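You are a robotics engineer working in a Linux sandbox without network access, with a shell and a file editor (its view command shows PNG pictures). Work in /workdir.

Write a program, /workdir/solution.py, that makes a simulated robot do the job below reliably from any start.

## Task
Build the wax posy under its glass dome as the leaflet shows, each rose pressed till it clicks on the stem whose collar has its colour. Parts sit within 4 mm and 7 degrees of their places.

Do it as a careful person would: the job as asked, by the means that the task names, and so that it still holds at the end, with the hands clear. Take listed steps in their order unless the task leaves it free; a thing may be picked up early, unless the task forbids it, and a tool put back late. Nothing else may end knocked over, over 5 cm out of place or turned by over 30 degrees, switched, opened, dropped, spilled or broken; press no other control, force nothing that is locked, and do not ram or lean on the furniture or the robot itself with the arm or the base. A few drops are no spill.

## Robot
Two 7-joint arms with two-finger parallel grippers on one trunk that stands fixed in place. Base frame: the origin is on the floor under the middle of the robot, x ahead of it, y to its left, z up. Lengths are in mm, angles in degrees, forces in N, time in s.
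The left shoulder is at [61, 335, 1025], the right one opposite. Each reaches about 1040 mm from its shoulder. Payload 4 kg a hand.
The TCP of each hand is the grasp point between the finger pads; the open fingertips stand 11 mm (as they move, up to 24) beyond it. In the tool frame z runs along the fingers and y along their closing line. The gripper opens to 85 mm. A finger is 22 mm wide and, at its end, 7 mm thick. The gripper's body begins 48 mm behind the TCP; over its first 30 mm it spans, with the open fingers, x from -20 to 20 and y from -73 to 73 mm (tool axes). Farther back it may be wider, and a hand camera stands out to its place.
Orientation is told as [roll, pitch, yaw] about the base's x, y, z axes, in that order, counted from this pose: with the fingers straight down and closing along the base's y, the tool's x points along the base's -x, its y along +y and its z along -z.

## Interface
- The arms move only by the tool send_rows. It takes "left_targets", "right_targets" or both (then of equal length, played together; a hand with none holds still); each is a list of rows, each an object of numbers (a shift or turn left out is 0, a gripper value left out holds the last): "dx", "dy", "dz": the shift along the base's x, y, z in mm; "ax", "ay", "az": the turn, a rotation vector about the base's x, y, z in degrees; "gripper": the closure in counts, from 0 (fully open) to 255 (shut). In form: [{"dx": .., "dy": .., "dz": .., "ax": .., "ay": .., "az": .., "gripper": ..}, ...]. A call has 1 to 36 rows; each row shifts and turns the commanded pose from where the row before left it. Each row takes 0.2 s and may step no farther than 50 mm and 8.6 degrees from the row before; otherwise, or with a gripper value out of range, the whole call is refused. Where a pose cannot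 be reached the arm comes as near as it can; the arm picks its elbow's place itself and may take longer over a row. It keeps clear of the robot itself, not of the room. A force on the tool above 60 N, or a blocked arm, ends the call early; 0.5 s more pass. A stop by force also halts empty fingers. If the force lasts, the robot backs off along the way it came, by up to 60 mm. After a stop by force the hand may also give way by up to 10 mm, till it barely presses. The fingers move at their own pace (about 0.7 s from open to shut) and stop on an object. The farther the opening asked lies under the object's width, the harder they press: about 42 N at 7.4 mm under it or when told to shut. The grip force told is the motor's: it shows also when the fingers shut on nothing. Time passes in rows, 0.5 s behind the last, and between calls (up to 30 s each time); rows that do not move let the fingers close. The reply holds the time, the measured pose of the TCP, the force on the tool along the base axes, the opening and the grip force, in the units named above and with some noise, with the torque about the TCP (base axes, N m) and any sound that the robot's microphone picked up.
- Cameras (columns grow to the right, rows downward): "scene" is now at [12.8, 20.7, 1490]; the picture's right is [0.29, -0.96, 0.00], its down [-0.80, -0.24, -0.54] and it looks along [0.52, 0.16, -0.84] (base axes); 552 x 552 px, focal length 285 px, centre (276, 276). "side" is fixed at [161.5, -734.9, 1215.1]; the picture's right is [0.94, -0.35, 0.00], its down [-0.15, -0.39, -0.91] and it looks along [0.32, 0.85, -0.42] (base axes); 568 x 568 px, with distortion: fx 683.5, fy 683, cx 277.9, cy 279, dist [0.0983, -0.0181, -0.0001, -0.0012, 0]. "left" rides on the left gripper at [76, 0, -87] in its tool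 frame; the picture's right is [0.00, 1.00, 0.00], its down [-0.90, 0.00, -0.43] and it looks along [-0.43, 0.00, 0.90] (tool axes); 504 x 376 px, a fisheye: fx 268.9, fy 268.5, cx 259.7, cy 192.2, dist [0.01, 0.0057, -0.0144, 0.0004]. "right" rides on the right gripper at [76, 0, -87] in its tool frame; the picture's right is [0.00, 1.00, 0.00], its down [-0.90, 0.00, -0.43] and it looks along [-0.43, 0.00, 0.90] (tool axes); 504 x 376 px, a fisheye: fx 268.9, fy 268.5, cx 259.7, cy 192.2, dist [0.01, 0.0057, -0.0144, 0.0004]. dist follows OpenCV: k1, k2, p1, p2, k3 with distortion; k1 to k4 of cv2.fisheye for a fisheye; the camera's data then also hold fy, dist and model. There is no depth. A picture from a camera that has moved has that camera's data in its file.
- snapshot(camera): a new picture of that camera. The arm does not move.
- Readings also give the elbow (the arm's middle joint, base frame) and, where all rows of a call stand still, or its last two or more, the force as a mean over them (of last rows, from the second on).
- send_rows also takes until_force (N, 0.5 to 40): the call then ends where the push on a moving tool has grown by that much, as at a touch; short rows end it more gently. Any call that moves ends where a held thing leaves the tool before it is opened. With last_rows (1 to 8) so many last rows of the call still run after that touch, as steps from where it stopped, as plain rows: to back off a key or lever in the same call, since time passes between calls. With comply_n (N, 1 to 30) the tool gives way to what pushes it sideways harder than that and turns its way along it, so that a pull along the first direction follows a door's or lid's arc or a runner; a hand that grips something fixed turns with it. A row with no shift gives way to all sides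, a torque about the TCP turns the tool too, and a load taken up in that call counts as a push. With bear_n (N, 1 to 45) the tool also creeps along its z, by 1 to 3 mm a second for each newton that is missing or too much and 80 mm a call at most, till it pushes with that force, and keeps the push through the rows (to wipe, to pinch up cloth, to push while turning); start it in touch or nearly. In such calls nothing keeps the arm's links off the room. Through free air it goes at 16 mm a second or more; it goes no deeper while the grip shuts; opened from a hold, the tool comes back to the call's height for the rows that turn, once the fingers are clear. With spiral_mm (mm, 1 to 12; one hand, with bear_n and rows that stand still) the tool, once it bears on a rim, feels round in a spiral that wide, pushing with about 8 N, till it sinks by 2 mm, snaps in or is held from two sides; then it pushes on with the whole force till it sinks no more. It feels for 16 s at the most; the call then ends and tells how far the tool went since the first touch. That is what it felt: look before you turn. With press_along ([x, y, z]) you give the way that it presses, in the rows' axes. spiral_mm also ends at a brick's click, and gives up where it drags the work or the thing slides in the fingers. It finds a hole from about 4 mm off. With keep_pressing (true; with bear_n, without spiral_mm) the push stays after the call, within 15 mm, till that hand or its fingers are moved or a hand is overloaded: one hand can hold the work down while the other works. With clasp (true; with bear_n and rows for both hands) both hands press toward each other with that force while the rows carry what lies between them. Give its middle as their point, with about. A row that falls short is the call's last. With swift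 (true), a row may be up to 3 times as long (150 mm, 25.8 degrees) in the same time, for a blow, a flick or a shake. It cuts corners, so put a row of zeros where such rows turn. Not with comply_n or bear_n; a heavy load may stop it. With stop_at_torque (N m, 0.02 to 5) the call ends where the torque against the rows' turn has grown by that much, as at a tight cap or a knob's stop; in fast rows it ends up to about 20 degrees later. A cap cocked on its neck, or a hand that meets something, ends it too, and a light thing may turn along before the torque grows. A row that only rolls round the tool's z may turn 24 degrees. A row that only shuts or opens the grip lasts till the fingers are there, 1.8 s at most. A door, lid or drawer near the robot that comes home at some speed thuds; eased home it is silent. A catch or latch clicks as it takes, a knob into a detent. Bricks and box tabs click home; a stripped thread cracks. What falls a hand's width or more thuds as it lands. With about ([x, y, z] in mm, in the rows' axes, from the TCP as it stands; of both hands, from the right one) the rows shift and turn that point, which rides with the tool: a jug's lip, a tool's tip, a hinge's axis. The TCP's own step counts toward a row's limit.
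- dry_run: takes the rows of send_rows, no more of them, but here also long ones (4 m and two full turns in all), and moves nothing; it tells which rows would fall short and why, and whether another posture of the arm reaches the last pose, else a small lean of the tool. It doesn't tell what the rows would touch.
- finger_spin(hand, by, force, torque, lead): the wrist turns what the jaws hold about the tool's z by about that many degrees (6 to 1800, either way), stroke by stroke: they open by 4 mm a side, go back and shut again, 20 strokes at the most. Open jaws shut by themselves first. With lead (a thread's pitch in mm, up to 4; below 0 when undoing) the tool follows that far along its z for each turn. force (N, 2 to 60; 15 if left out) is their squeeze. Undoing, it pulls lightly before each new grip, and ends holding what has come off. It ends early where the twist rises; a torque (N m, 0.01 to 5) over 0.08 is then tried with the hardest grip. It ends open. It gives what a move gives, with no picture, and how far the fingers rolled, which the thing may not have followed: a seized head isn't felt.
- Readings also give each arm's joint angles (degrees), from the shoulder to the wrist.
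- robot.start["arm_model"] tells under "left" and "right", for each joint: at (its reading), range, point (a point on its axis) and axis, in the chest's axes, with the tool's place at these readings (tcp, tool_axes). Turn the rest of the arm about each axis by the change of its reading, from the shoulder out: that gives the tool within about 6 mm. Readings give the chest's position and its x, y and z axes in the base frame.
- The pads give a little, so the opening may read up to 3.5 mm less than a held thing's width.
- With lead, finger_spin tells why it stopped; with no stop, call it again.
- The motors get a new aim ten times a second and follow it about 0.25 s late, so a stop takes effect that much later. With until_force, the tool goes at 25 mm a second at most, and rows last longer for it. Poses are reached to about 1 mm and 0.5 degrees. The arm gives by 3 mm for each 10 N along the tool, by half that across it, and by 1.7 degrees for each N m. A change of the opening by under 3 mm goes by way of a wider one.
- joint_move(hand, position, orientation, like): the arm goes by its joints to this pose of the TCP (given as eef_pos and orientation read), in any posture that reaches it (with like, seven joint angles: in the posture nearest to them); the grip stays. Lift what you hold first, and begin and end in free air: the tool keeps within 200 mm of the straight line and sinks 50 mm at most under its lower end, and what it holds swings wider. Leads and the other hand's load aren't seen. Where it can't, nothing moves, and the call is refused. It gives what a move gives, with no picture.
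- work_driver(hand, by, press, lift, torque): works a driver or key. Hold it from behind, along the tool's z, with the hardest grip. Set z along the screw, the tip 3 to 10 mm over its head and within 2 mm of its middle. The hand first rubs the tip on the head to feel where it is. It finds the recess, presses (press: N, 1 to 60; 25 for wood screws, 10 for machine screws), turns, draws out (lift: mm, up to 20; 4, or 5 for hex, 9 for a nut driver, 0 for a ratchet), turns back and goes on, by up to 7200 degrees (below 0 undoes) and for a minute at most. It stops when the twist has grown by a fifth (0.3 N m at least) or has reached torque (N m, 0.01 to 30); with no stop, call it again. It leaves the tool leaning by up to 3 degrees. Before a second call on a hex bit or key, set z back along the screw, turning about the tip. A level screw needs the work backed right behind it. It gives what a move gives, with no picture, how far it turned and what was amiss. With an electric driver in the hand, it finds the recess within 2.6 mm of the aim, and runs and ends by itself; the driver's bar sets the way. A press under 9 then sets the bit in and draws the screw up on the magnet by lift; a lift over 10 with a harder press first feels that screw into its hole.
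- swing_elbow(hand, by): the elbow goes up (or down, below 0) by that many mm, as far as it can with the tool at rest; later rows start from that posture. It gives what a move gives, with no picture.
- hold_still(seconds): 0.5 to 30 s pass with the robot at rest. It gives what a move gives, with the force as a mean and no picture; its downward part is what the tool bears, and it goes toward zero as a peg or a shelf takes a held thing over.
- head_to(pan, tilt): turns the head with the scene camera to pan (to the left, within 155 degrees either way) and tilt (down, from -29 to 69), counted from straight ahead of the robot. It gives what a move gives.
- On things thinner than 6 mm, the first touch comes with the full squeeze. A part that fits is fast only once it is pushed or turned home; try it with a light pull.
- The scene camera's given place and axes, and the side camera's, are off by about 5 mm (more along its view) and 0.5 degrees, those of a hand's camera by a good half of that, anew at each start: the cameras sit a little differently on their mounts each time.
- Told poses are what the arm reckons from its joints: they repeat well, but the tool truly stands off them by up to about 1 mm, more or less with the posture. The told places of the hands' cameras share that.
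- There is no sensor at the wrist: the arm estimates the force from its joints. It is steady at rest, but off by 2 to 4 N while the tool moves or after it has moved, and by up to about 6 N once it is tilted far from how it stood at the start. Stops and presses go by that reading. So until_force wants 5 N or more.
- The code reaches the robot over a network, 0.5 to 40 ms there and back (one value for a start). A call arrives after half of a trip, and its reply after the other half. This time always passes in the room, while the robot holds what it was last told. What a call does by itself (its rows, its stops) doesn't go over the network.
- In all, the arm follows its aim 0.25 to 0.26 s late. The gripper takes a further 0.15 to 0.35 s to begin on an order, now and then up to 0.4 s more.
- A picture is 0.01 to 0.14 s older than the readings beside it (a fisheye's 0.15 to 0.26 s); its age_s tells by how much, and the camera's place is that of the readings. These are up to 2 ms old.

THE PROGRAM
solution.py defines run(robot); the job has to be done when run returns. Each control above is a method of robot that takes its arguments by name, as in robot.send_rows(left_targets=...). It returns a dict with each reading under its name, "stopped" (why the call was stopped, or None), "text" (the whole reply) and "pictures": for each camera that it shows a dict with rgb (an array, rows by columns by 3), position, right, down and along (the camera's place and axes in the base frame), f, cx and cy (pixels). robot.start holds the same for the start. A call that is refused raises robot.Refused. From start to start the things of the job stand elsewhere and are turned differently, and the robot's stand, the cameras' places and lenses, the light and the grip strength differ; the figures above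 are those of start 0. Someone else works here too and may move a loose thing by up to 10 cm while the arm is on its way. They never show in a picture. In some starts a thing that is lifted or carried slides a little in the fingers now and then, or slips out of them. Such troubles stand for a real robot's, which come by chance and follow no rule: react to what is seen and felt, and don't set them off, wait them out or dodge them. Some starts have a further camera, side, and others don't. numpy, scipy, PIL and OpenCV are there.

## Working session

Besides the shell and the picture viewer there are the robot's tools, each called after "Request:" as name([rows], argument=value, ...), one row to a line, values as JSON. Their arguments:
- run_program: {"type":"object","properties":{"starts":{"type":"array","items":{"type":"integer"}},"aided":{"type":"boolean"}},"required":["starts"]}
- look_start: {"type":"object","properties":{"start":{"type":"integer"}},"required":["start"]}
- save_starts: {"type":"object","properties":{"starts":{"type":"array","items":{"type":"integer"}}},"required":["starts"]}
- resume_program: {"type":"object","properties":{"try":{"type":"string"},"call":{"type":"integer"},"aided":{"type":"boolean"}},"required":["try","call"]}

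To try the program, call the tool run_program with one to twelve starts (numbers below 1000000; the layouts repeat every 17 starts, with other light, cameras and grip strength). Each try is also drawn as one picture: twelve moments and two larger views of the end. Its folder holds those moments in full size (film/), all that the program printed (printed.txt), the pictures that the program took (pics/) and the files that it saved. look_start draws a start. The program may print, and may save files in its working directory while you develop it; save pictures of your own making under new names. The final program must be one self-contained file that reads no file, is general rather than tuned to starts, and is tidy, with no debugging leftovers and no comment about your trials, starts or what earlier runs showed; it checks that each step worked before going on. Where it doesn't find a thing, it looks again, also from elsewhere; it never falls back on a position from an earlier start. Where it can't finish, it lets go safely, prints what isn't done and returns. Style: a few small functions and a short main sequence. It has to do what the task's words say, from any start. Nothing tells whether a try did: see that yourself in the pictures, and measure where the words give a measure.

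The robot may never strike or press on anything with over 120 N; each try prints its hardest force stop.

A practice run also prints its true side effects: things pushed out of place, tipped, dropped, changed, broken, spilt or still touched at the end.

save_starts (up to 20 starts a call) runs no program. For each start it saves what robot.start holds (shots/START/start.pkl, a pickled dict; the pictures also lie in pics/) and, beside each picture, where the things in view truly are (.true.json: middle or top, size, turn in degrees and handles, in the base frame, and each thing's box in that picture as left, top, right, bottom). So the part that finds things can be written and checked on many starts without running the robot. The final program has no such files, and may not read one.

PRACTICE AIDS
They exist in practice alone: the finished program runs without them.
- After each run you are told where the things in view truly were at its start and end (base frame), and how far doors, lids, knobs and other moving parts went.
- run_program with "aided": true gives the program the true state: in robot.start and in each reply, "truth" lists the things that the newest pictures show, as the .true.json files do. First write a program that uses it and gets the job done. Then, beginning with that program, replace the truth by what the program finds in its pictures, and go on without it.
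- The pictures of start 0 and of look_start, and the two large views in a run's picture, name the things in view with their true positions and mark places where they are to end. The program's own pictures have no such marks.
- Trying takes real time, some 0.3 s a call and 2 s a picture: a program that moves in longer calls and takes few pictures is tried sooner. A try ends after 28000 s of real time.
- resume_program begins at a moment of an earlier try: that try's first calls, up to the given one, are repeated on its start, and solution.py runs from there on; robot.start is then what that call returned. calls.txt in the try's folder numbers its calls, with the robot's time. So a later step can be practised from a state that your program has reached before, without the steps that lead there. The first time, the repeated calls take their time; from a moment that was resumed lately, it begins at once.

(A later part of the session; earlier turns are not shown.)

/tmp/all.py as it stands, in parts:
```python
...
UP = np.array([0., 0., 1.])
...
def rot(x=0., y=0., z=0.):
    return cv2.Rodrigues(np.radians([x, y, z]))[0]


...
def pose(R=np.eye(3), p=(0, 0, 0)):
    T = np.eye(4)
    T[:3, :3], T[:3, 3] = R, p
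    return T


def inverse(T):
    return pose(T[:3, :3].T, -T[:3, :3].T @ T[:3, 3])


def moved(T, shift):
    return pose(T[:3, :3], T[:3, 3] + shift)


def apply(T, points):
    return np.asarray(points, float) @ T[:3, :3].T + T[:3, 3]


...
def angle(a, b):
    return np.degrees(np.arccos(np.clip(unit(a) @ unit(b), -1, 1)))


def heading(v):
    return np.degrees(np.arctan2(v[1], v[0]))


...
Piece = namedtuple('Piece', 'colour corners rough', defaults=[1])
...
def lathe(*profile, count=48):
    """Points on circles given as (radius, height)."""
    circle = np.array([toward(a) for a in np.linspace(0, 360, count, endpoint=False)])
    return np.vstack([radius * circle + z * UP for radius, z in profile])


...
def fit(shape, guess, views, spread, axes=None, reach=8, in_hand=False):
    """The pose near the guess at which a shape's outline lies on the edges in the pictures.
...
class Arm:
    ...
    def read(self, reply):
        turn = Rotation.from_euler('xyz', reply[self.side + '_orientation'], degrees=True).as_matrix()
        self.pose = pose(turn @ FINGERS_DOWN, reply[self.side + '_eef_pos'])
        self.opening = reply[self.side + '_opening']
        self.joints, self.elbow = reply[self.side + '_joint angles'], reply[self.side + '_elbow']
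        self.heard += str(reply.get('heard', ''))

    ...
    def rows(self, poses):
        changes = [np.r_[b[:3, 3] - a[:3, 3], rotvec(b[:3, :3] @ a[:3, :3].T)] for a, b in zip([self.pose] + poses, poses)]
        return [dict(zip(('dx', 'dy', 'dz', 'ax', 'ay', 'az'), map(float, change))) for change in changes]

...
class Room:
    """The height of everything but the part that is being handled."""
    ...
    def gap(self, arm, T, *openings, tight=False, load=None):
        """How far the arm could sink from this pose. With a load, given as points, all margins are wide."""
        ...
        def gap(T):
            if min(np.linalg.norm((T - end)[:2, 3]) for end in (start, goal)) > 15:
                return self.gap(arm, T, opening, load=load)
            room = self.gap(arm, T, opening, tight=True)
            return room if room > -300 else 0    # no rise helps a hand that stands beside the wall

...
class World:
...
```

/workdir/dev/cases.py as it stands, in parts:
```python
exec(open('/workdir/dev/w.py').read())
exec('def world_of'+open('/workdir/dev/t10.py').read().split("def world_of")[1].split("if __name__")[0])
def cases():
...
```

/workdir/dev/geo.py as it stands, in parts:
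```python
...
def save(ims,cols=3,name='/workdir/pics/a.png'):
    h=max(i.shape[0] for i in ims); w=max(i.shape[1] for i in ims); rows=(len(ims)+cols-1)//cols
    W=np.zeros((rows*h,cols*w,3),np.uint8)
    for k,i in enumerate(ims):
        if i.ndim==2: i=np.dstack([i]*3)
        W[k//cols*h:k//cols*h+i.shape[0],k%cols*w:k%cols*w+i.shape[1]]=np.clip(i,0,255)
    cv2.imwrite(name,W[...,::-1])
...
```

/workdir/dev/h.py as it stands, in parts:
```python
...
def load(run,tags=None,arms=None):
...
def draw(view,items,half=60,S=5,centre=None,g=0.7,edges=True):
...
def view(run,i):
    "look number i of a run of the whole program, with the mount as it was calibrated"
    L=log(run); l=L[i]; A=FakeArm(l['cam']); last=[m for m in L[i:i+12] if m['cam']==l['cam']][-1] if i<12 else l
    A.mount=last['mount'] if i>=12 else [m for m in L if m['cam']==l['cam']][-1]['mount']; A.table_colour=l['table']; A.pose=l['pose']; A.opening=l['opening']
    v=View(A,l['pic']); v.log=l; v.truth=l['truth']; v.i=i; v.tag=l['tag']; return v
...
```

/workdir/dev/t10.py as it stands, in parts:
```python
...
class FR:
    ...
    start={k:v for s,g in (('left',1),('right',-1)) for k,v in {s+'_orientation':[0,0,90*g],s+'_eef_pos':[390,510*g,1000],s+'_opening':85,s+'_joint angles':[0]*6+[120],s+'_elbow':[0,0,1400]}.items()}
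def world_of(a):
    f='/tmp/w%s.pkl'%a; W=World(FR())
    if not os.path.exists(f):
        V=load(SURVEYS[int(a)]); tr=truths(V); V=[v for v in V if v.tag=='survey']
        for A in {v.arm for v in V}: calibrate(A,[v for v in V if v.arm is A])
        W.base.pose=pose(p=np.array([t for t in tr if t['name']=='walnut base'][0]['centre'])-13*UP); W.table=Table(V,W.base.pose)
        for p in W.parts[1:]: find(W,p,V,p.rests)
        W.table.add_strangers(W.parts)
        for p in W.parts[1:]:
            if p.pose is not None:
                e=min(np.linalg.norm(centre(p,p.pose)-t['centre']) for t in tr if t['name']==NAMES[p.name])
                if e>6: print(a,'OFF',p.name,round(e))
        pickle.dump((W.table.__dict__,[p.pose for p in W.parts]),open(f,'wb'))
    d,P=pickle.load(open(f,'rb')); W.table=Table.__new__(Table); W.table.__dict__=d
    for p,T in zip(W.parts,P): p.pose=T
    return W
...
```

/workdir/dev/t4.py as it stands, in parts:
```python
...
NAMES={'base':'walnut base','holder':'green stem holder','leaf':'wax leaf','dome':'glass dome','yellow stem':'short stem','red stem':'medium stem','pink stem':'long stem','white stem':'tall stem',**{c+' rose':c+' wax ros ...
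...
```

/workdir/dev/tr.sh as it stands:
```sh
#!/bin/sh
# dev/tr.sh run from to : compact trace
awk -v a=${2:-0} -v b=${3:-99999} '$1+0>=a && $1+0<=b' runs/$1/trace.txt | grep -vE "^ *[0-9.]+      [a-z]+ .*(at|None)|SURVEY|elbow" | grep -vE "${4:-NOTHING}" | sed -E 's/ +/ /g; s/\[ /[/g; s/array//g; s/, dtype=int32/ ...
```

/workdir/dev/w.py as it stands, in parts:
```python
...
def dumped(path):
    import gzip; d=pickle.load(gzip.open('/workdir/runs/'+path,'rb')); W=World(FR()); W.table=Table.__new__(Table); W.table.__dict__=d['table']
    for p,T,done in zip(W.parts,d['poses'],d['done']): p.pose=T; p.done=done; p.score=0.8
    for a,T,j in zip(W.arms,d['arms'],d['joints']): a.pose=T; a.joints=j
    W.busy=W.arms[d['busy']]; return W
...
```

View /workdir/runs/021_start7/film.png

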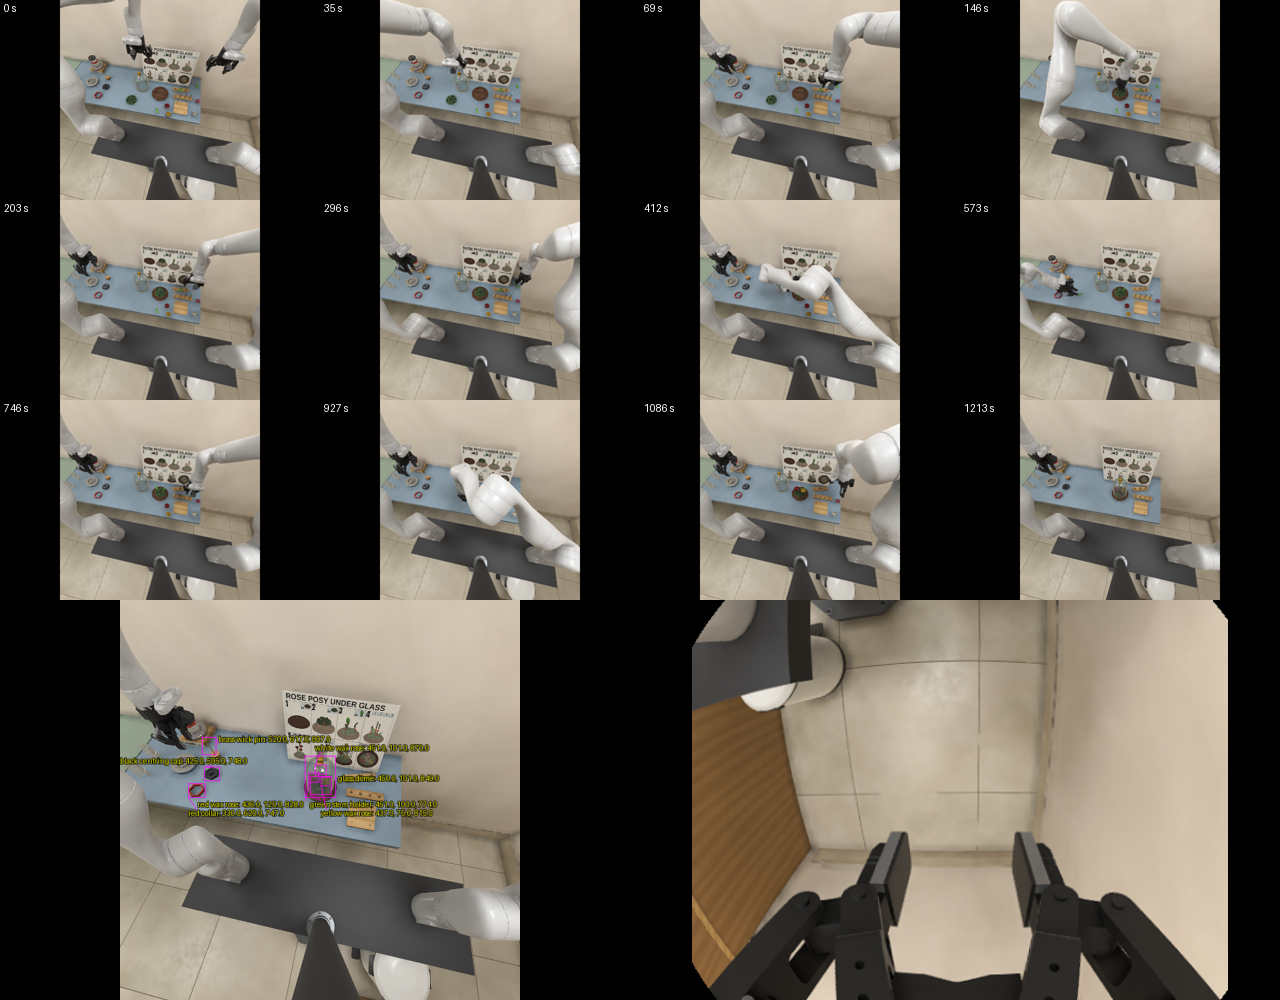

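```bash
cd /workdir; W=210 dev/tr.sh 021_start7 398 510; echo; W=210 dev/tr.sh 021_start15 200 235;  echo; W=210 dev/tr.sh 021_start15 505 545; echo; W=210 dev/tr.sh 021_start15 595 720 'look'
```

```text
 398.0 look 39 put [460.3 80.6 852.9 -57.5 -37.9 -24. ] j [65 63 2 52 34 90 50]
 398.0 refresh leaf share 0.66 presence 1.00 moved [0.1 -0.3 -0.1] at [469.8 65.7 788.2] tilt 3 yaw -149 ERR [-0.2 -0.3 0.2] tt 2 yaw -149.0
 398.0 PLAN 5 leaf right ROUGH cost 14.7 [503.5 -68.7 771.4 -31.6 17.9 6.7] open 41 lean 98 cpu 14.0
 418.6 look 40 picture<take [503. -69.2 840.7 -31.7 17.8 7. ] j [-2 46 -36 90 8 48 118]
 418.6 still True score 0.96/0.90 moved [-0.4 -0.7 0. ] at [514.2 -75.9 755.3] tilt 78 yaw 11 ERR [0.2 -0.9 0.3] tt 81 yaw 12.0
 421.5 look 41 picture<take [503. -69.5 806.8 -31.5 17.8 6.7] j [-1 49 -34 92 9 43 119]
 421.5 still True score 0.95/0.90 moved [-0.4 0.1 0. ] at [513.9 -75.8 755.3] tilt 78 yaw 11 ERR [-0.1 -0.8 0.3] tt 81 yaw 12.0
 424.8 take True opening 3.6 F [-1.7, 1.2, 7.4]
 438.2 feel left 19.4 of 11 xy [-0.4 -0.5] steps [3.1 0.8 1.5] Fz [1 3 4]
 440.8 laid down [344.4 237.9 855.2 -81.4 43. 31.2]
 455.1 look 42 picture<look_from<inspect [309.8 303.8 878.8 18.2 -0.3 0.1] j [-23 11 -32 133 9 37 145]
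 459.5 look 43 picture<look_from<inspect [291.1 240. 878.4 1.9 -0. 0.1] j [-13 12 -39 134 12 37 142]
 463.8 look 44 picture<look_from<inspect [309.5 175. 879.2 0.2 -0.1 0.1] j [0 17 -39 126 17 40 129]
 463.8 INSPECT leaf score 0.79 at [350.8 234.4 748.2] tilt 62 yaw 40 ERR [-2.2 0.4 5.2] tt 73 yaw 33.0 cpu 3
 463.8 PLAN 6 leaf left ROUGH cost 3.2 [346.6 240.2 773.4 135. 10.6 10.6] open 36 lean 77 cpu 8.1
 482.6 look 45 picture<take [346.8 239.7 842.7 135.2 10.6 10.7] j [22 27 0 117 7 49 15]
 482.6 still True score 0.78/0.79 moved [3.2 -0.4 -0. ] at [353.5 233.7 748.2] tilt 62 yaw 35 ERR [0.5 -0.3 5.2] tt 73 yaw 33.0
 485.6 look 46 picture<take [349.7 240.5 809.1 129.9 11.2 9.8] j [22 31 -1 119 10 43 18]
 485.6 still True score 0.73/0.79 moved [0.4 -0.5 -0. ] at [353.9 233.2 748.2] tilt 62 yaw 35 ERR [0.9 -0.8 5.2] tt 73 yaw 33.0
 492.0 take False opening 36.0 F [1.2, -0.3, 0.4]
 499.4 look 47 picture<look_from<inspect [320.5 303.5 859.9 18.3 -0.3 0.1] j [-23 16 -34 133 16 33 138]
 503.8 look 48 picture<look_from<inspect [289.8 238.8 860.6 2.2 -0.2 0.1] j [-13 15 -40 136 18 33 136]
 508.0 look 49 picture<look_from<inspect [320.6 174. 859.8 -0.1 -0.4 0.1] j [0 21 -37 127 21 37 126]
 508.0 INSPECT leaf score 0.92 at [361.7 237.2 743.3] tilt 73 yaw 21 ERR [0.7 1.2 0.3] tt 73 yaw 20.0 cpu 2
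 508.0 PLAN 7 leaf left ROUGH cost 3.3 [358.8 245.1 767.7 105. 14.5 3.9] open 36 lean 88 cpu 7.4

 206.4 PLAN 3 leaf right direct cost 16.6 [453.7 -171.5 769.7 -218.5 -28. -35.2] open 36 lean 28 cpu 0.2
 219.6 look 24 picture<take [453.7 -171.6 839.3 -218.4 -27.7 -35.2] j [63 38 15 122 64 40 -148]
 219.6 still True score 0.99/0.86 moved [-0.4 0.8 -0. ] at [467.7 -182.1 744.2] tilt 73 yaw 52 ERR [-1.3 1.9 1.2] tt 73 yaw 51.0
 221.6 reply {'stopped': "stopped in row 3 (right hand): the force on the tool changed by as much as was asked; the commanded pose now lies on the row's line, as far along as the tool got", 'stopped in row 3 (r
 221.6 touch left 14.1
 222.9 take False opening 35.6 F [2.2, 2.4, -0.1]
 234.9 look 25 picture<look_from<inspect [431.8 -113.1 870.2 -0.3 -0.1 0. ] j [17 30 -18 104 12 47 138]

 506.1 look 61 aim<put [430.9 94. 880. -240.6 17.2 9.2] j [45 40 12 83 -32 58 -78]
 506.1 refresh holder share 0.66 presence 0.94 moved [0.2 0. 0.6] at [399. 100.9 773.3] tilt 0 yaw -1 ERR [-1. 0.9 -0.7] tt 0 yaw -91.0
 513.4 feel left 0.7 of 13 xy [-0. -0.] steps [2.2 3.5 1.5 2.8 2.4 2.2 0.9] Fz [0 -1 2]
 514.3 look 62 insert<put [431.3 94.5 837.8 -241.1 17.3 9.1] j [44 44 11 85 -34 53 -76]
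 514.3 slid False share 0.69 [-0.2 -0.2 -0.1] [0.2 -2.2 -0.1] at [428.1 100.4 798. ] tilt 0 ERR [0.1 -0.6 0. ] tt 1 yaw -107.0
 517.6 look 63 put [431.1 94.3 877.6 -241.1 17.3 9.1] j [45 40 12 83 -32 57 -79]
 517.6 refresh holder share 0.62 presence 0.91 moved [-0.3 0.5 0.2] at [398.7 101.3 773.5] tilt 0 yaw -0 ERR [-0.3 0.3 -0.5] tt 0 yaw -90.0
 517.6 refresh pink stem share 0.63 presence 0.71 moved [0.1 0. -0.1] at [428.1 101.2 797.4] tilt 0 ERR [0.1 1.2 -0.6] tt 0 yaw -107.0
 517.6 PLAN 10 white stem right direct cost 0.2 [413.5 -160.1 853.3 -240. 17.3 10. ] open 23 lean 20 cpu 0.4
 524.2 look 64 picture<take [413.9 -160.1 922.3 -239.9 17.2 10.1] j [23 24 17 105 -28 63 -51]
 524.2 still True score 0.86/0.68 moved [-4.6 3.7 0. ] at [405.8 -150.9 799.4] tilt 0 ERR [-1.2 1.1 1.4] tt 3 yaw -89.0
 524.2 take False opening 22.3 F [-0.5, -2.3, 0.1]
 524.2 PLAN 11 white stem right direct cost 0.4 [411.3 -154. 853.3 -210. 10. 17.3] open 23 lean 20 cpu 0.4
 529.7 look 65 picture<take [411.3 -153.9 923.4 -210.3 10. 17.5] j [23 28 11 96 -19 72 -33]
 529.7 still True score 0.75/0.68 moved [0. -0.1 -0. ] at [405.8 -150.9 799.4] tilt 0 ERR [-1.2 1.1 1.4] tt 3 yaw -89.0
 532.5 look 66 picture<take [411.7 -154.5 888.4 -210.2 10.2 17.1] j [22 31 10 99 -21 66 -31]
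 532.5 still True score 0.76/0.68 moved [0.1 -0.6 0. ] at [405.9 -151.5 799.4] tilt 0 ERR [-1.1 0.5 1.4] tt 3 yaw -89.0
 535.8 take True opening 9.5 F [1.6, -0.3, 0.2]
 542.8 look 67 aim<put [402. 94.8 1015.9 -240.1 17.2 9.9] j [47 30 12 74 -27 74 -89]
 542.8 refresh holder share 0.71 presence 0.93 moved [-0.1 0.2 -0.7] at [398.6 101.6 772.8] tilt 0 yaw -0 ERR [-0.4 0.6 -1.2] tt 0 yaw -90.0
 542.8 hold share 0.87 moved [0.1 0.3 0.5] [-0.6 2.2 0.7] at [398.8 99.1 961.1] tilt 3 ERR [-0.2 0.1 0.1] tt 3 yaw -118.0

 599.7 still True score 0.92/0.98 moved [-0.4 -0.5 0. ] at [246.5 37.7 757.6] tilt 0 ERR [0.5 -0.3 0.6] tt 0 yaw 12.0
 602.5 still True score 0.88/0.98 moved [0.2 -0. 0. ] at [246.7 37.7 757.6] tilt 0 ERR [0.7 -0.3 0.6] tt 0 yaw 12.0
 606.3 take True opening 38.0 F [-0.5, -1.0, 0.1]
 612.3 refresh holder share 0.54 presence 0.67 moved [-0.4 -0.1 -0.6] at [398.8 101.8 773.1] tilt 0 yaw -3 ERR [-0.2 0.8 -0.9] tt 0 yaw -90.0
 612.3 refresh red stem share 0.60 presence 0.57 moved [-0.1 0. 0. ] at [384.8 127.2 790.7] tilt 2 ERR [-0.2 1.2 -0.3] tt 0 yaw 134.0
 612.3 hold share 0.76 moved [0.7 -0.5 -1.1] [0.5 1.2 -0.3] at [387.1 125. 888.3] tilt 1 ERR [1.1 -1. 1.3] tt 0 yaw -19.0
 614.4 refresh holder share 0.52 presence 0.71 moved [-0.2 -0.2 0.2] at [398.5 101.6 773.3] tilt 0 yaw -2 ERR [-0.5 0.6 -0.7] tt 0 yaw -90.0
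 614.4 refresh red stem share 0.78 presence 0.67 moved [-0.3 -0.3 -0.1] at [384.4 126.8 790.7] tilt 1 ERR [-0.6 0.8 -0.3] tt 0 yaw 134.0
 619.7 feel left 9.1 of 8 xy [0.2 0.7] steps [1.1 0.3 0.4 0.2] Fz [6 9 13]
 622.2 refresh holder share 0.49 presence 0.68 moved [0. 0.1 -0.3] at [398.5 101.7 773. ] tilt 0 yaw -0 ERR [-0.5 0.7 -1. ] tt 0 yaw -90.0
 622.2 refresh red stem share 0.70 presence 0.55 moved [0.1 0.2 -0. ] at [384.3 127.1 790.5] tilt 0 ERR [-0.7 1.1 -0.5] tt 0 yaw 134.0
 622.2 hold share 0.79 moved [0.9 -0.3 -0.8] [-0.2 -1.3 0.1] at [384.7 125.7 887.2] tilt 1 ERR [1.7 -1.3 2.2] tt 1 yaw -19.0
 624.2 refresh holder share 0.51 presence 0.70 moved [0. -0.2 0.3] at [398.6 101.5 773.4] tilt 0 yaw -2 ERR [-0.4 0.5 -0.6] tt 0 yaw -90.0
 624.2 refresh red stem share 0.69 presence 0.59 moved [-0.3 -0.2 0. ] at [384.3 126.9 790.9] tilt 1 ERR [-0.7 0.9 -0.1] tt 0 yaw 134.0
 628.6 reply {'heard': 'snap'}
 629.3 feel left 2.6 of 8 xy [1.1 -0.7] snap steps [2.4 2.2 2.4 1.4] Fz [0 0 4]
 632.2 refresh red rose share 0.71 presence 0.63 moved [-1.5 0.9 0.9] at [382.3 127.7 828. ] tilt 1 ERR [0.3 -0.3 0. ] tt 3 yaw -19.0
 632.2 PLAN 14 pink rose right direct cost 1.3 [248.1 -202.8 778. -150. -10. 17.3] open 51 lean 20 cpu 0.3
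 639.7 still True score 0.95/0.99 moved [-0.4 -0.5 0. ] at [243.9 -205.5 757.6] tilt 0 ERR [0.9 0.5 0.6] tt 0 yaw 120.0
 642.6 still True score 0.91/0.99 moved [0.1 -0.3 0. ] at [244. -205.9 757.6] tilt 0 ERR [1. 0.1 0.6] tt 0 yaw 120.0
 645.7 take True opening 38.9 F [0.1, -0.9, 0.2]
 653.6 refresh holder share 0.55 presence 0.74 moved [-0.1 0.2 0.5] at [398.5 101.7 773.9] tilt 0 yaw -1 ERR [-0.5 0.7 -0.1] tt 0 yaw -90.0
 653.6 refresh pink stem share 0.61 presence 0.70 moved [-0. -0.1 -0. ] at [427.9 101.3 797.9] tilt 1 ERR [-0.1 0.3 -0.1] tt 0 yaw -107.0
 653.6 hold share 0.65 moved [0.4 0.5 -1.4] [-0.3 1.1 0.1] at [428.5 99.9 901.4] tilt 1 ERR [1.5 -1.1 1.4] tt 1 yaw 45.0
 655.7 refresh holder share 0.60 presence 0.75 moved [0.1 -0.4 0.1] at [398.6 101.3 774. ] tilt 0 yaw -1 ERR [-0.4 0.3 -0. ] tt 0 yaw -90.0
 655.7 refresh pink stem share 0.60 presence 0.72 moved [0. 0.1 0.1] at [428.1 100.9 798.1] tilt 1 ERR [0.1 -0.1 0.1] tt 0 yaw -107.0
 660.9 reply {'heard': 'snap'}
 661.6 feel left 1.6 of 8 xy [0.6 -0.3] snap steps [2.7 2.6 2.5 1.4 1.1] Fz [0 1 4]
 665.0 refresh pink rose share 0.67 presence 1.00 moved [-0.7 0.2 0.7] at [427.8 101. 841.5] tilt 0 ERR [-0.2 -1. 0.5] tt 0 yaw 45.0
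 665.0 PLAN 15 white rose right direct cost 0.4 [301. -138.4 788. -180. -0. 20. ] open 51 lean 20 cpu 0.4
 671.9 still True score 0.89/0.96 moved [0.2 -1.3 0. ] at [296.8 -139.7 767.6] tilt 0 ERR [0.8 -0.7 0.6] tt 0 yaw 11.0
 674.7 still True score 0.63/0.96 moved [-0.6 -0.2 0. ] at [296.2 -139.9 767.6] tilt 0 ERR [0.2 -0.9 0.6] tt 0 yaw 11.0
 678.3 take True opening 38.9 F [1.8, -1.5, -0.3]
 685.5 refresh holder share 0.46 presence 0.45 moved [-0.1 -0. -0.9] at [398.4 101.3 773.1] tilt 0 yaw 1 ERR [-0.6 0.3 -0.9] tt 0 yaw -90.0
 685.5 refresh white stem share 0.71 presence 0.76 moved [0.1 0.1 0. ] at [398.6 101.7 811.6] tilt 0 ERR [-0.4 0.7 -0.4] tt 0 yaw -118.0
 685.5 hold share 0.63 moved [0.5 0.9 -0.1] [-0.1 -0.4 0.1] at [398.7 100.2 929.2] tilt 1 ERR [0.7 -0.8 1.2] tt 1 yaw -34.0
 687.6 refresh holder share 0.45 presence 0.54 moved [0.1 0.5 -0.9] at [398.5 101.8 772.2] tilt 0 yaw 0 ERR [-0.5 0.8 -1.8] tt 0 yaw -90.0
 687.6 refresh white stem share 0.56 presence 0.58 moved [0.2 0.2 0.1] at [398.5 102.2 810.8] tilt 0 ERR [-0.5 1.2 -1.2] tt 0 yaw -118.0
 692.8 feel left 9.6 of 8 xy [0.6 0.2] steps [1.1 0.5 0.2 0.1] Fz [5 8 11]
 695.3 refresh holder share 0.41 presence 0.44 moved [-0.2 0.1 0.4] at [398.3 101.8 772.6] tilt 0 yaw 2 ERR [-0.7 0.8 -1.4] tt 0 yaw -90.0
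 695.3 refresh white stem share 0.54 presence 0.76 moved [0.1 0.1 0.1] at [398.4 102.1 811.2] tilt 0 ERR [-0.6 1.1 -0.8] tt 0 yaw -118.0
 695.3 hold share 0.62 moved [-0.2 0.4 -0.6] [0.1 1.2 -0. ] at [398.6 102. 929. ] tilt 1 ERR [0.6 -1. 2. ] tt 1 yaw -34.0
 697.4 refresh holder share 0.46 presence 0.56 moved [-0.1 0. -0.2] at [398.2 101.8 772.4] tilt 0 yaw 2 ERR [-0.8 0.8 -1.6] tt 0 yaw -90.0
 697.4 refresh white stem share 0.55 presence 0.63 moved [0. 0.1 0. ] at [398.1 102.2 811. ] tilt 0 ERR [-0.9 1.2 -1. ] tt 0 yaw -118.0
 701.8 feel left 10.5 of 8 xy [-0.2 0.7] steps [0.2 0.5 -0. ] Fz [4 7 10]
 704.3 refresh holder share 0.43 presence 0.44 moved [0.2 -0. 0.6] at [398.4 101.8 773. ] tilt 0 yaw 2 ERR [-0.6 0.8 -1. ] tt 0 yaw -90.0
 704.3 refresh white stem share 0.58 presence 0.65 moved [-0. -0.1 -0. ] at [398.4 101.9 811.5] tilt 0 ERR [-0.6 0.9 -0.5] tt 0 yaw -118.0
 704.3 hold share 0.61 moved [-0.1 0. 0.5] [0.3 0.1 -0.1] at [397.9 102.5 928.4] tilt 0 ERR [0.9 -1.5 1.4] tt 1 yaw -34.0
 706.5 refresh holder share 0.45 presence 0.56 moved [0.2 -0. -1. ] at [398.6 101.8 772. ] tilt 0 yaw 2 ERR [-0.4 0.8 -2. ] tt 0 yaw -90.0
 706.5 refresh white stem share 0.64 presence 0.69 moved [0.2 0.2 0.1] at [398.4 102.2 810.6] tilt 0 ERR [-0.6 1.2 -1.4] tt 0 yaw -118.0
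 711.1 reply {'heard': 'snap'}
 711.8 feel left 2.9 of 8 xy [0.7 0.7] snap steps [2.2 2.2 2.1 1.3] Fz [0 0 3]
 714.7 refresh white rose share 0.76 presence 0.46 moved [1.8 -0.3 0.8] at [400.2 101.6 868.6] tilt 2 ERR [-0.8 0.6 -1.4] tt 1 yaw -34.0
```

```bash
cd /workdir; cat > dev/t27.py <<'E'
exec(open('/workdir/dev/t10.py').read().split("def world_of")[0])
W=World(FR()); rows=[]
for f in sorted(glob.glob('runs/02[01]_*/log.pkl'))+sorted(glob.glob('runs/01[78]_*/log.pkl')):
    run=f.split('/')[1]; L=pickle.load(open(f,'rb')); seen=set()
    for i,l in enumerate(L[:-2]):
        if l['tag'].startswith('aim') and l['part'] and 'rose' in W.parts[l['part']].name and not L[i-1]['tag'].startswith('aim'):
            p=W.parts[l['part']]; t=[t for t in l['truth'] if t['name']==NAMES[p.name]]
            j=i+1
            if not t or not L[j]['tag'].startswith('aim'): continue
            c=np.array(t[0]['centre']); H=l['pose']; Rz=rot(z=heading(H[:3,0]))
            e0=(apply(H@l['hold'],(0,0,16.75))-c)@Rz; e1=(apply(H@L[j]['hold'],(0,0,16.75))-c)@Rz
            k=W.parts.index(p.support); s=p.support; ts=[t for t in L[j]['truth'] if t['name']==NAMES[s.name]]
            es=(apply(L[j+1]['poses'][k],(0,0,s.length/2))-ts[0]['centre'])@Rz if ts else np.full(3,np.nan)
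            rows.append(np.r_[e0,e1,es,t[0]['tilt'],angle((H@L[j]['hold'])[:3,2],UP),angle((H@l['hold'])[:3,2],UP)]); print(run,p.name[:3],l['cam'][0],rows[-1].round(1))
R=np.array(rows); ok=(R[:,9]<4)&~np.isnan(R[:,6]); R=R[ok]; print(len(R)); print('mean',R.mean(0)); print('sd',R.std(0))
for w in (0,.25,.5,1): d=(R[:,:2]*(1-w)+R[:,3:5]*w)-R[:,6:8]; print(w,'rel mean',d.mean(0),'sd',d.std(0),'rms',np.sqrt((d**2).sum(1).mean()),'max',np.linalg.norm(d,axis=1).max())
E
python3 dev/t27.py
```

```text
020_start13 yel r [ 0.3  0.5  1.2  0.2  0.4  0.2 -0.6  0.6 -0.   1.   0.8  0.1]
020_start13 red r [ 1.2 -0.1  1.3  1.8  0.3  1.8 -0.3 -1.5  0.6  1.   0.4  0.3]
020_start13 pin r [ 1.6 -1.5  1.8  2.1 -0.6  1.9  0.2  0.3  0.6  1.   2.   0.3]
020_start13 whi r [ 0.9  0.4  1.9  1.7  0.3  2.3 -0.   0.6  0.3  0.   0.6  0.3]
020_start3 yel r [4.3 0.9 1.1 4.3 1.1 1.8 2.9 1.5 0.5 0.  0.6 0.2]
020_start3 red r [4.6 2.  1.2 4.7 1.7 1.4 3.1 1.4 2.  1.  1.7 0.4]
020_start3 pin r [ 0.3  0.8  2.1  0.7  0.7  2.9 -2.  -0.4  0.4  0.   0.4  0.1]
020_start3 whi r [-1.4  0.3  1.8 -1.4  0.3  1.8 -1.8 -0.   1.4  1.   0.2  0.2]
020_start8 yel r [ 1.3  0.4  0.4  0.8  0.2 -0.6  0.6 -0.4 -0.6  1.   1.6  0.3]
020_start8 red r [ 0.6  0.1  0.6  1.7  0.   1.2 -0.2 -1.1  0.8  1.   0.5  0.4]
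020_start8 pin r [ 1.1  0.3  0.9  1.  -0.3  1.2 -0.6 -0.2 -0.3  1.   1.1  0.2]
020_start8 whi r [ 0.3  1.5  0.5  1.3  0.7  0.   0.1  0.1 -0.1  0.   1.9  0.4]
021_start1 yel r [-0.3  0.1  0.1 -0.2 -0.  -1.7 -0.5 -0.9 -1.2  0.   0.8  0.2]
021_start1 red r [ 0.4  0.1 -0.5  1.8 -0.   0.5 -0.5 -0.3 -0.6  0.   0.8  0.2]
021_start1 pin r [ 0.3  0.4 -0.5  0.9 -0.1 -0.3 -0.4 -0.6 -0.7  1.   0.7  0.1]
021_start1 whi l [-0.6  0.2  0.   0.1 -0.   0.2  0.4  0.1  0.1  0.   1.   0.1]
021_start10 yel r [ 0.7  0.   0.1  0.3 -0.3  0.2 -0.5  0.6 -0.5  0.   0.7  0.2]
021_start10 red r [ 1.1 -0.6 -0.5  2.2 -0.3  1.3 -0.3 -0.3  0.8  0.   0.7  0.1]
021_start10 pin r [-0.1 -0.8  0.   1.2 -0.4  0.7 -0.1  0.1 -0.7  1.   0.9  0.2]
021_start10 whi r [1.9 0.6 1.  1.9 0.6 1.  0.6 0.1 0.1 0.  0.3 0.3]
021_start11 yel r [ 1.2  0.4  0.2  0.5  1.  -0.8  1.4  0.7  0.   1.   2.6  0.1]
021_start11 red r [ 1.6  0.7  0.6  2.7  0.8  1.7  0.6  1.6 -0.   0.   0.6  0.2]
021_start11 pin r [1.8 0.  0.2 1.9 0.1 0.4 0.9 0.2 0.2 0.  0.9 0.3]
021_start11 whi r [1.1 0.8 0.6 1.8 0.6 0.8 0.4 0.5 0.8 0.  0.4 0.2]
021_start15 yel r [ 1.7 -0.9  1.2  0.8 -0.4  0.7 -0.8 -0.2 -0.2  0.   0.2  0.3]
021_start15 red r [ 0.3 -0.5  0.5  1.5  0.1  1.3 -1.   0.1 -0.3  0.   1.2  0.3]
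021_start15 pin r [0.9 0.9 0.2 1.9 0.3 1.4 0.2 0.  0.1 1.  0.8 0.5]
021_start15 whi r [ 0.6  0.8  1.2  1.1 -0.1  1.2 -1.2  0.5 -1.2  1.   0.7  0.6]
021_start16 yel r [ 1.2  0.3  1.   1.2 -0.   0.6 -0.8 -0.5 -0.5  0.   1.3  0.5]
021_start16 red r [ 0.5  0.4  0.7  2.3 -0.3  1.7 -1.  -0.5 -0.3  1.   1.   0.2]
021_start16 pin r [-1.   0.2  2.9  1.3  0.4  1.1 -0.8  0.6 -0.3  4.   2.   0.3]
021_start16 whi r [-0.5 -0.7  0.8 -0.5 -0.7  0.8 -0.9  0.5  0.2  0.   0.3  0.3]
021_start2 yel r [ 1.1  0.1 -0.1  0.3  0.1 -0.9 -0.3 -0.6 -0.5  0.   0.1  0.4]
021_start2 red r [-0.   0.4  0.4  1.7  0.3  1.3  0.   0.  -0.3  0.   1.   0.3]
021_start2 pin r [ 0.2  0.3  0.7  1.5 -0.1  1.9 -0.8 -0.4 -0.2  0.   0.5  0.2]
021_start2 whi r [-0.5 -0.2  0.7 -0.5 -0.2  0.7 -1.7 -0.7  1.   0.   0.3  0.3]
021_start7 yel r [ 0.4  0.2  0.8  0.6  0.7  1.4 -1.3  1.  -0.2  1.   0.7  0.4]
021_start7 red r [-0.7 -0.9  0.1  0.9 -0.5  1.5 -1.   0.4  0.3  0.   0.6  0.1]
021_start7 pin r [ 0.   0.2  0.7  1.   0.7  2.  -1.2  0.9 -0.3  1.   1.6  0.4]
021_start7 whi r [ 0.4  1.  -0.2  0.4  1.  -0.2 -0.7  1.2  1.   0.   0.1  0.1]
017_start4 yel l [ 2.3  0.2  0.8  1.8  1.  -0.1  0.8  1.4 -0.8  1.   0.9  0.2]
017_start4 red l [ 2.  -0.   0.8  2.8  0.8  0.5  1.   1.2 -0.   1.   2.2  0.5]
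017_start4 pin l [ 2.1  0.2  1.6  4.2  1.4  2.8  0.1  2.  -0.8  1.   1.9  0.3]
017_start4 whi r [ 1.8 -0.4  2.   1.8 -0.4  2.  -0.2 -0.9  0.3  1.   0.4  0.4]
017_start8 yel r [-0.4 -0.4  0.3 -0.8 -0.4 -0.1 -5.4  0.3 -6.   0.   1.4  0.3]
017_start8 yel r [-1.3 -0.3  1.3  0.1  0.3  0.2 -8.6  1.  -9.2  4.   1.8  0.2]
017_start8 yel l [  6.4   1.8   6.8   6.4   1.8   6.8 -10.8   1.9 -15.6  36.    0.2   0.2]
018_start6 yel r [ 0.4 -1.2 -0.1 -0.6 -0.8 -1.  -1.3 -1.  -0.9  0.   0.9  0.4]
018_start6 red r [-0.2 -0.7  1.1  0.8 -0.7  1.3 -1.8 -0.4 -0.8  0.   0.9  0.1]
018_start6 pin r [-0.9  0.2  0.3 -0.5 -0.   0.4 -2.4 -0.3 -0.9  1.   0.6  0.5]
018_start6 whi r [ 2.1  0.1  0.7  2.7 -0.1  1.6  0.   0.5 -1.2  0.   0.7  0.1]
018_start9 yel r [ 1.   0.6  1.1  1.4  0.4  0.6 -0.3  0.3 -0.4  1.   1.1  0.2]
018_start9 red r [ 0.7 -0.2  0.3  2.3  0.4  1.7 -0.8 -1.3  0.   0.   0.7  0.2]
018_start9 pin r [ 1.5  0.1  0.9  2.8  0.5  1.7  0.2  0.4 -0.4  0.   0.8  0.4]
018_start9 whi r [-0.7 -1.1  1.7 -3.8 -0.8 -0.6 -1.1  0.4  0.1 10.  16.9  0.1]
018_start9 whi l [-0.6 -1.   1.2 -0.6 -1.   1.2 -1.7  0.3 -0.7  3.   0.1  0.1]
52
mean [ 0.8   0.12  0.69  1.27  0.17  0.92 -0.4   0.13 -0.2   0.48  0.87  0.27]
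sd [1.12 0.65 0.63 1.26 0.57 0.96 1.25 0.77 1.05 0.6  0.55 0.12]
0 rel mean [ 1.2  -0.01] sd [0.85 0.84] rms 1.6941537794624482 max 5.038281368946215
0.25 rel mean [1.32 0.  ] sd [0.83 0.78] rms 1.739084490570523 max 4.9492529010747885
0.5 rel mean [1.44 0.01] sd [0.84 0.72] rms 1.8158110216722119 max 4.860383617668102
1 rel mean [1.67 0.04] sd [0.99 0.66] rms 2.0489436696051206 max 4.6831588370471495
```

```bash
cd /workdir; cat > dev/t28.py <<'E'
exec(open('/workdir/dev/t10.py').read().split("def world_of")[0])
W=World(FR()); T0=[];T1=[]
for f in sorted(glob.glob('runs/02[01]_*/log.pkl')):
    run=f.split('/')[1]
    if run=='020_start3': continue
    L=log(run)
    for i,l in enumerate(L[:-2]):
        if l['tag'].startswith('aim') and l['part'] and 'rose' in W.parts[l['part']].name and not L[i-1]['tag'].startswith('aim'):
            p=W.parts[l['part']]
            t=[t for t in l['truth'] if t['name']==NAMES[p.name]]; u=[t for t in L[i-1]['truth'] if t['name']==NAMES[p.name]]
            if t and u and u[0]['tilt']<2 and t[0]['tilt']<3:
                T1.append((p,view(run,i),pose(p=np.array(t[0]['centre'])-16.5*UP))); T0.append((p,view(run,i-1),pose(p=np.array(u[0]['centre'])-16.5*UP)))
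print(len(T0))
def ev(profile,calyx=((5.8,0),(7.7,10))):
    E0=[];E1=[]
    for (p,v,T),(_,v1,T_) in zip(T0,T1):
        sh=[Piece('green',lathe(*calyx,count=24)),Piece(p.wax,lathe(*profile),3)]
        F,s=fit(sh,T,[v],[4,4,0,0,0,0],pose(p=apply(T,p.mark)),12); E0.append(np.r_[(F-T)[:3,3]@rot(z=heading(v.hand[:3,0])),s])
        h=inverse(v1.hand)@T_; F,s=fit(sh,h,[v1],p.slack,pose(p=apply(h,p.grip)),in_hand=True); F=v1.hand@F
        E1.append(np.r_[(F-T_)[:3,3]@rot(z=heading(v1.hand[:3,0])),s])
    print(np.mean(E0,0),np.std(E0,0)[:2],'| held foot',np.mean(E1,0),np.std(E1,0)[:3],profile,flush=True)
    return E0,E1
base=np.array(((7.7, 10), (15, 15), (17.9, 20), (19.3, 25), (17.6, 29), (9, 33.5)))
if __name__=='__main__':
  for dr,dz in ((0,0),(0.6,0),(0,-1),(0,1),(0.6,-1),(-0.6,0)):
    P=base+[dr,dz]; print(dr,dz,end=' '); ev(P.round(1).tolist())
  save([draw(v,[(p.shape,T)],half=75,S=2) for p,v,T in T0[:4]+T1[:4]],4)
E
python3 dev/t28.py
```

```text
35
0 0 [ 0.36 -0.16  0.    0.78] [0.59 0.52] | held foot [1.13 0.1  0.34 0.71] [0.67 0.44 0.84] [[7.7, 10.0], [15.0, 15.0], [17.9, 20.0], [19.3, 25.0], [17.6, 29.0], [9.0, 33.5]]
0.6 0 [ 0.13 -0.   -0.    0.77] [0.56 0.42] | held foot [0.93 0.1  0.03 0.72] [0.65 0.44 0.77] [[8.3, 10.0], [15.6, 15.0], [18.5, 20.0], [19.9, 25.0], [18.2, 29.0], [9.6, 33.5]]
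0 -1 [-0.5  -0.21  0.    0.78] [0.71 0.59] | held foot [2.3 0.1 1.4 0.7] [0.82 0.43 0.96] [[7.7, 9.0], [15.0, 14.0], [17.9, 19.0], [19.3, 24.0], [17.6, 28.0], [9.0, 32.5]]
0 1 [ 1.02 -0.16 -0.    0.78] [0.63 0.48] | held foot [-0.09  0.11 -0.74  0.71] [0.61 0.44 0.81] [[7.7, 11.0], [15.0, 16.0], [17.9, 21.0], [19.3, 26.0], [17.6, 30.0], [9.0, 34.5]]
0.6 -1 [-0.83 -0.05 -0.    0.77] [0.62 0.42] | held foot [2.08 0.1  1.11 0.72] [0.81 0.44 0.89] [[8.3, 9.0], [15.6, 14.0], [18.5, 19.0], [19.9, 24.0], [18.2, 28.0], [9.6, 32.5]]
-0.6 0 [ 0.48 -0.26  0.    0.75] [0.93 0.95] | held foot [1.36 0.09 0.66 0.69] [0.69 0.44 0.88] [[7.1, 10.0], [14.4, 15.0], [17.3, 20.0], [18.7, 25.0], [17.0, 29.0], [8.4, 33.5]]
```

View /workdir/pics/a.png

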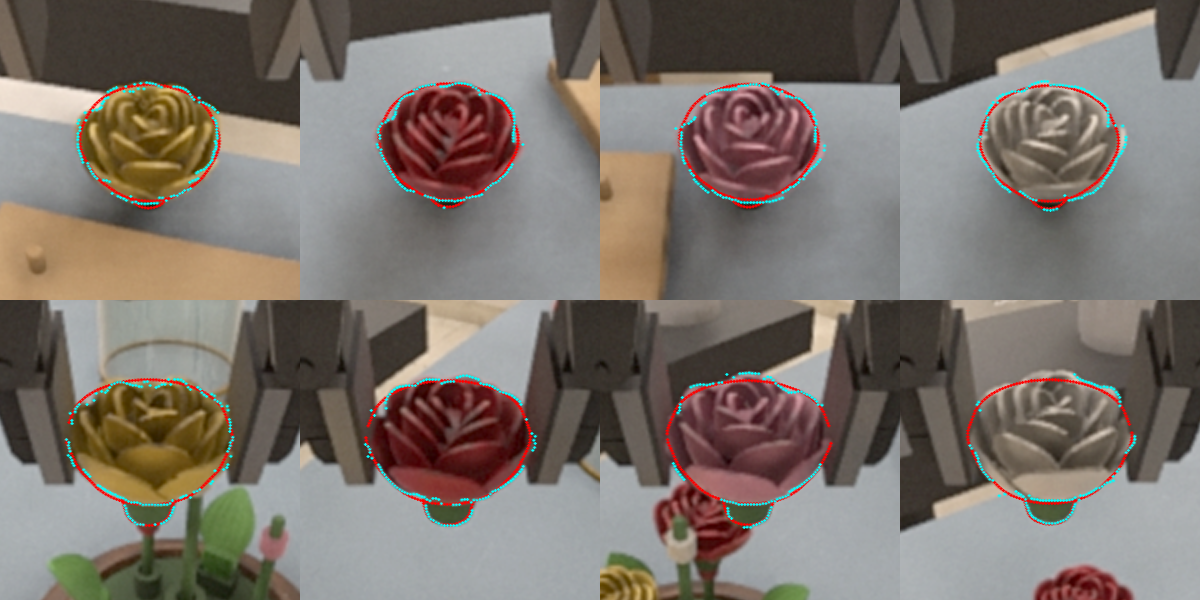

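```bash
cd /workdir; cat > dev/t29.py <<'E'
exec(open('/workdir/dev/t28.py').read().split("if __name__=='__main__':\n  for dr")[0])
import io,contextlib
x=np.r_[base[1:].ravel(),5.8,7.7]+np.r_[[0.5,0.5]*5,0,0]
def f(x):
    with contextlib.redirect_stdout(io.StringIO()):
        E0,E1=map(np.array,ev([(x[11],10)]+x[:10].reshape(5,2).tolist(),((x[10],0),(x[11],10))))
    return (E0[:,:2]**2).sum(1).mean()+(E1[:,:3]**2*[1,1,.5]).sum(1).mean()-12*(E0[:,3].mean()+E1[:,3].mean()),E0,E1
best=f(x); t0=time.time()
for step in (1,.5,.5):
    for k in range(12):
        for s in (step,-step):
            y=x.copy(); y[k]+=s*(0.4 if k>9 else 1); r=f(y)
            if r[0]<best[0]-0.02: x,best=y,r; break
    print('%.2f'%best[0],x.round(1),best[1].mean(0),best[1].std(0)[:2],best[2].mean(0),best[2].std(0)[:3],'%.0fs'%(time.time()-t0),flush=True)
E
timeout 560 python3 dev/t29.py
```

```text
35
-16.41 [15.5 15.5 18.4 19.5 19.8 25.5 17.1 29.5 10.5 34.   5.8  8.1] [ 0.13 -0.01  0.    0.78] [0.62 0.44] [ 0.34  0.11 -0.44  0.72] [0.56 0.44 0.8 ] 24s
-16.57 [15.5 15.5 17.9 19.5 19.8 25.  17.1 29.5 10.5 34.   6.   7.9] [ 0.18 -0.02  0.    0.79] [0.6  0.44] [-0.01  0.1  -0.49  0.72] [0.54 0.44 0.8 ] 49s
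-16.67 [15.5 15.5 17.9 20.  19.8 25.  17.1 29.5 10.  34.   6.   7.9] [ 0.21 -0.03  0.    0.79] [0.6  0.45] [ 0.19  0.1  -0.29  0.73] [0.58 0.44 0.81] 74s
```

```bash
cd /workdir; cat > dev/t30.py <<'E'
exec(open('/workdir/dev/w.py').read())
W=dumped('021_start15/choose3.pkl'); L=log('021_start15'); H=moved(L[24]['pose'],-21*UP); arm=W.arms[1]
p=min((q for q in W.parts[2:5] if not q.done),key=lambda q:np.linalg.norm(q.pose[:2,3]-[467,-182])); room=Room(W,p)
print('gap tight at contact',room.gap(arm,H,36,26,tight=True),'at goal',room.gap(arm,moved(H,-49*UP),36,26,tight=True))
for s in W.parts[5:9]:
    for name,T in (('contact',H),('goal',moved(H,-49*UP))):
        print(s.name,name,'tip in tool',apply(inverse(T),apply(s.pose,s.length*UP)).round(0))
print([ (t['name'],t['centre']) for t in L[24]['truth'] if 'stem' in t['name']]); print([ (t['name'],t['centre']) for t in L[26]['truth'] if 'stem' in t['name']])
print([(s.name,apply(s.pose,s.length/2*UP)) for s in W.parts[5:9]])
E
python3 dev/t30.py
```

```text
gap tight at contact 48.64212295733216 at goal -0.3578770426678375
yellow stem contact tip in tool [-103.  -81.  -66.]
yellow stem goal tip in tool [ -68.  -81. -100.]
red stem contact tip in tool [-58. -18. -40.]
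red stem goal tip in tool [-23. -18. -75.]
pink stem contact tip in tool [-67. -49. -67.]
pink stem goal tip in tool [ -32.  -49. -102.]
white stem contact tip in tool [-11.  13. -52.]
white stem goal tip in tool [ 24.  13. -87.]
[('green stem holder', [400.0, 99.0, 774.0]), ('short stem', [410.0, -35.0, 771.0]), ('medium stem', [410.0, -115.0, 777.0]), ('long stem', [410.0, -75.0, 784.0]), ('tall stem', [410.0, -155.0, 798.0]), ('stem rest', [410.0, -95.0, 752.0])]
[('green stem holder', [400.0, 99.0, 774.0]), ('short stem', [410.0, -34.0, 771.0]), ('medium stem', [409.0, -114.0, 777.0]), ('long stem', [408.0, -74.0, 784.0]), ('tall stem', [408.0, -152.0, 798.0]), ('stem rest', [409.0, -94.0, 752.0])]
[('yellow stem', array([410.4 , -34.52, 771.88])), ('red stem', array([ 410.92, -114.56,  778.38])), ('pink stem', array([410.34, -74.49, 784.88])), ('white stem', array([ 410.37, -154.58,  799.38]))]
```

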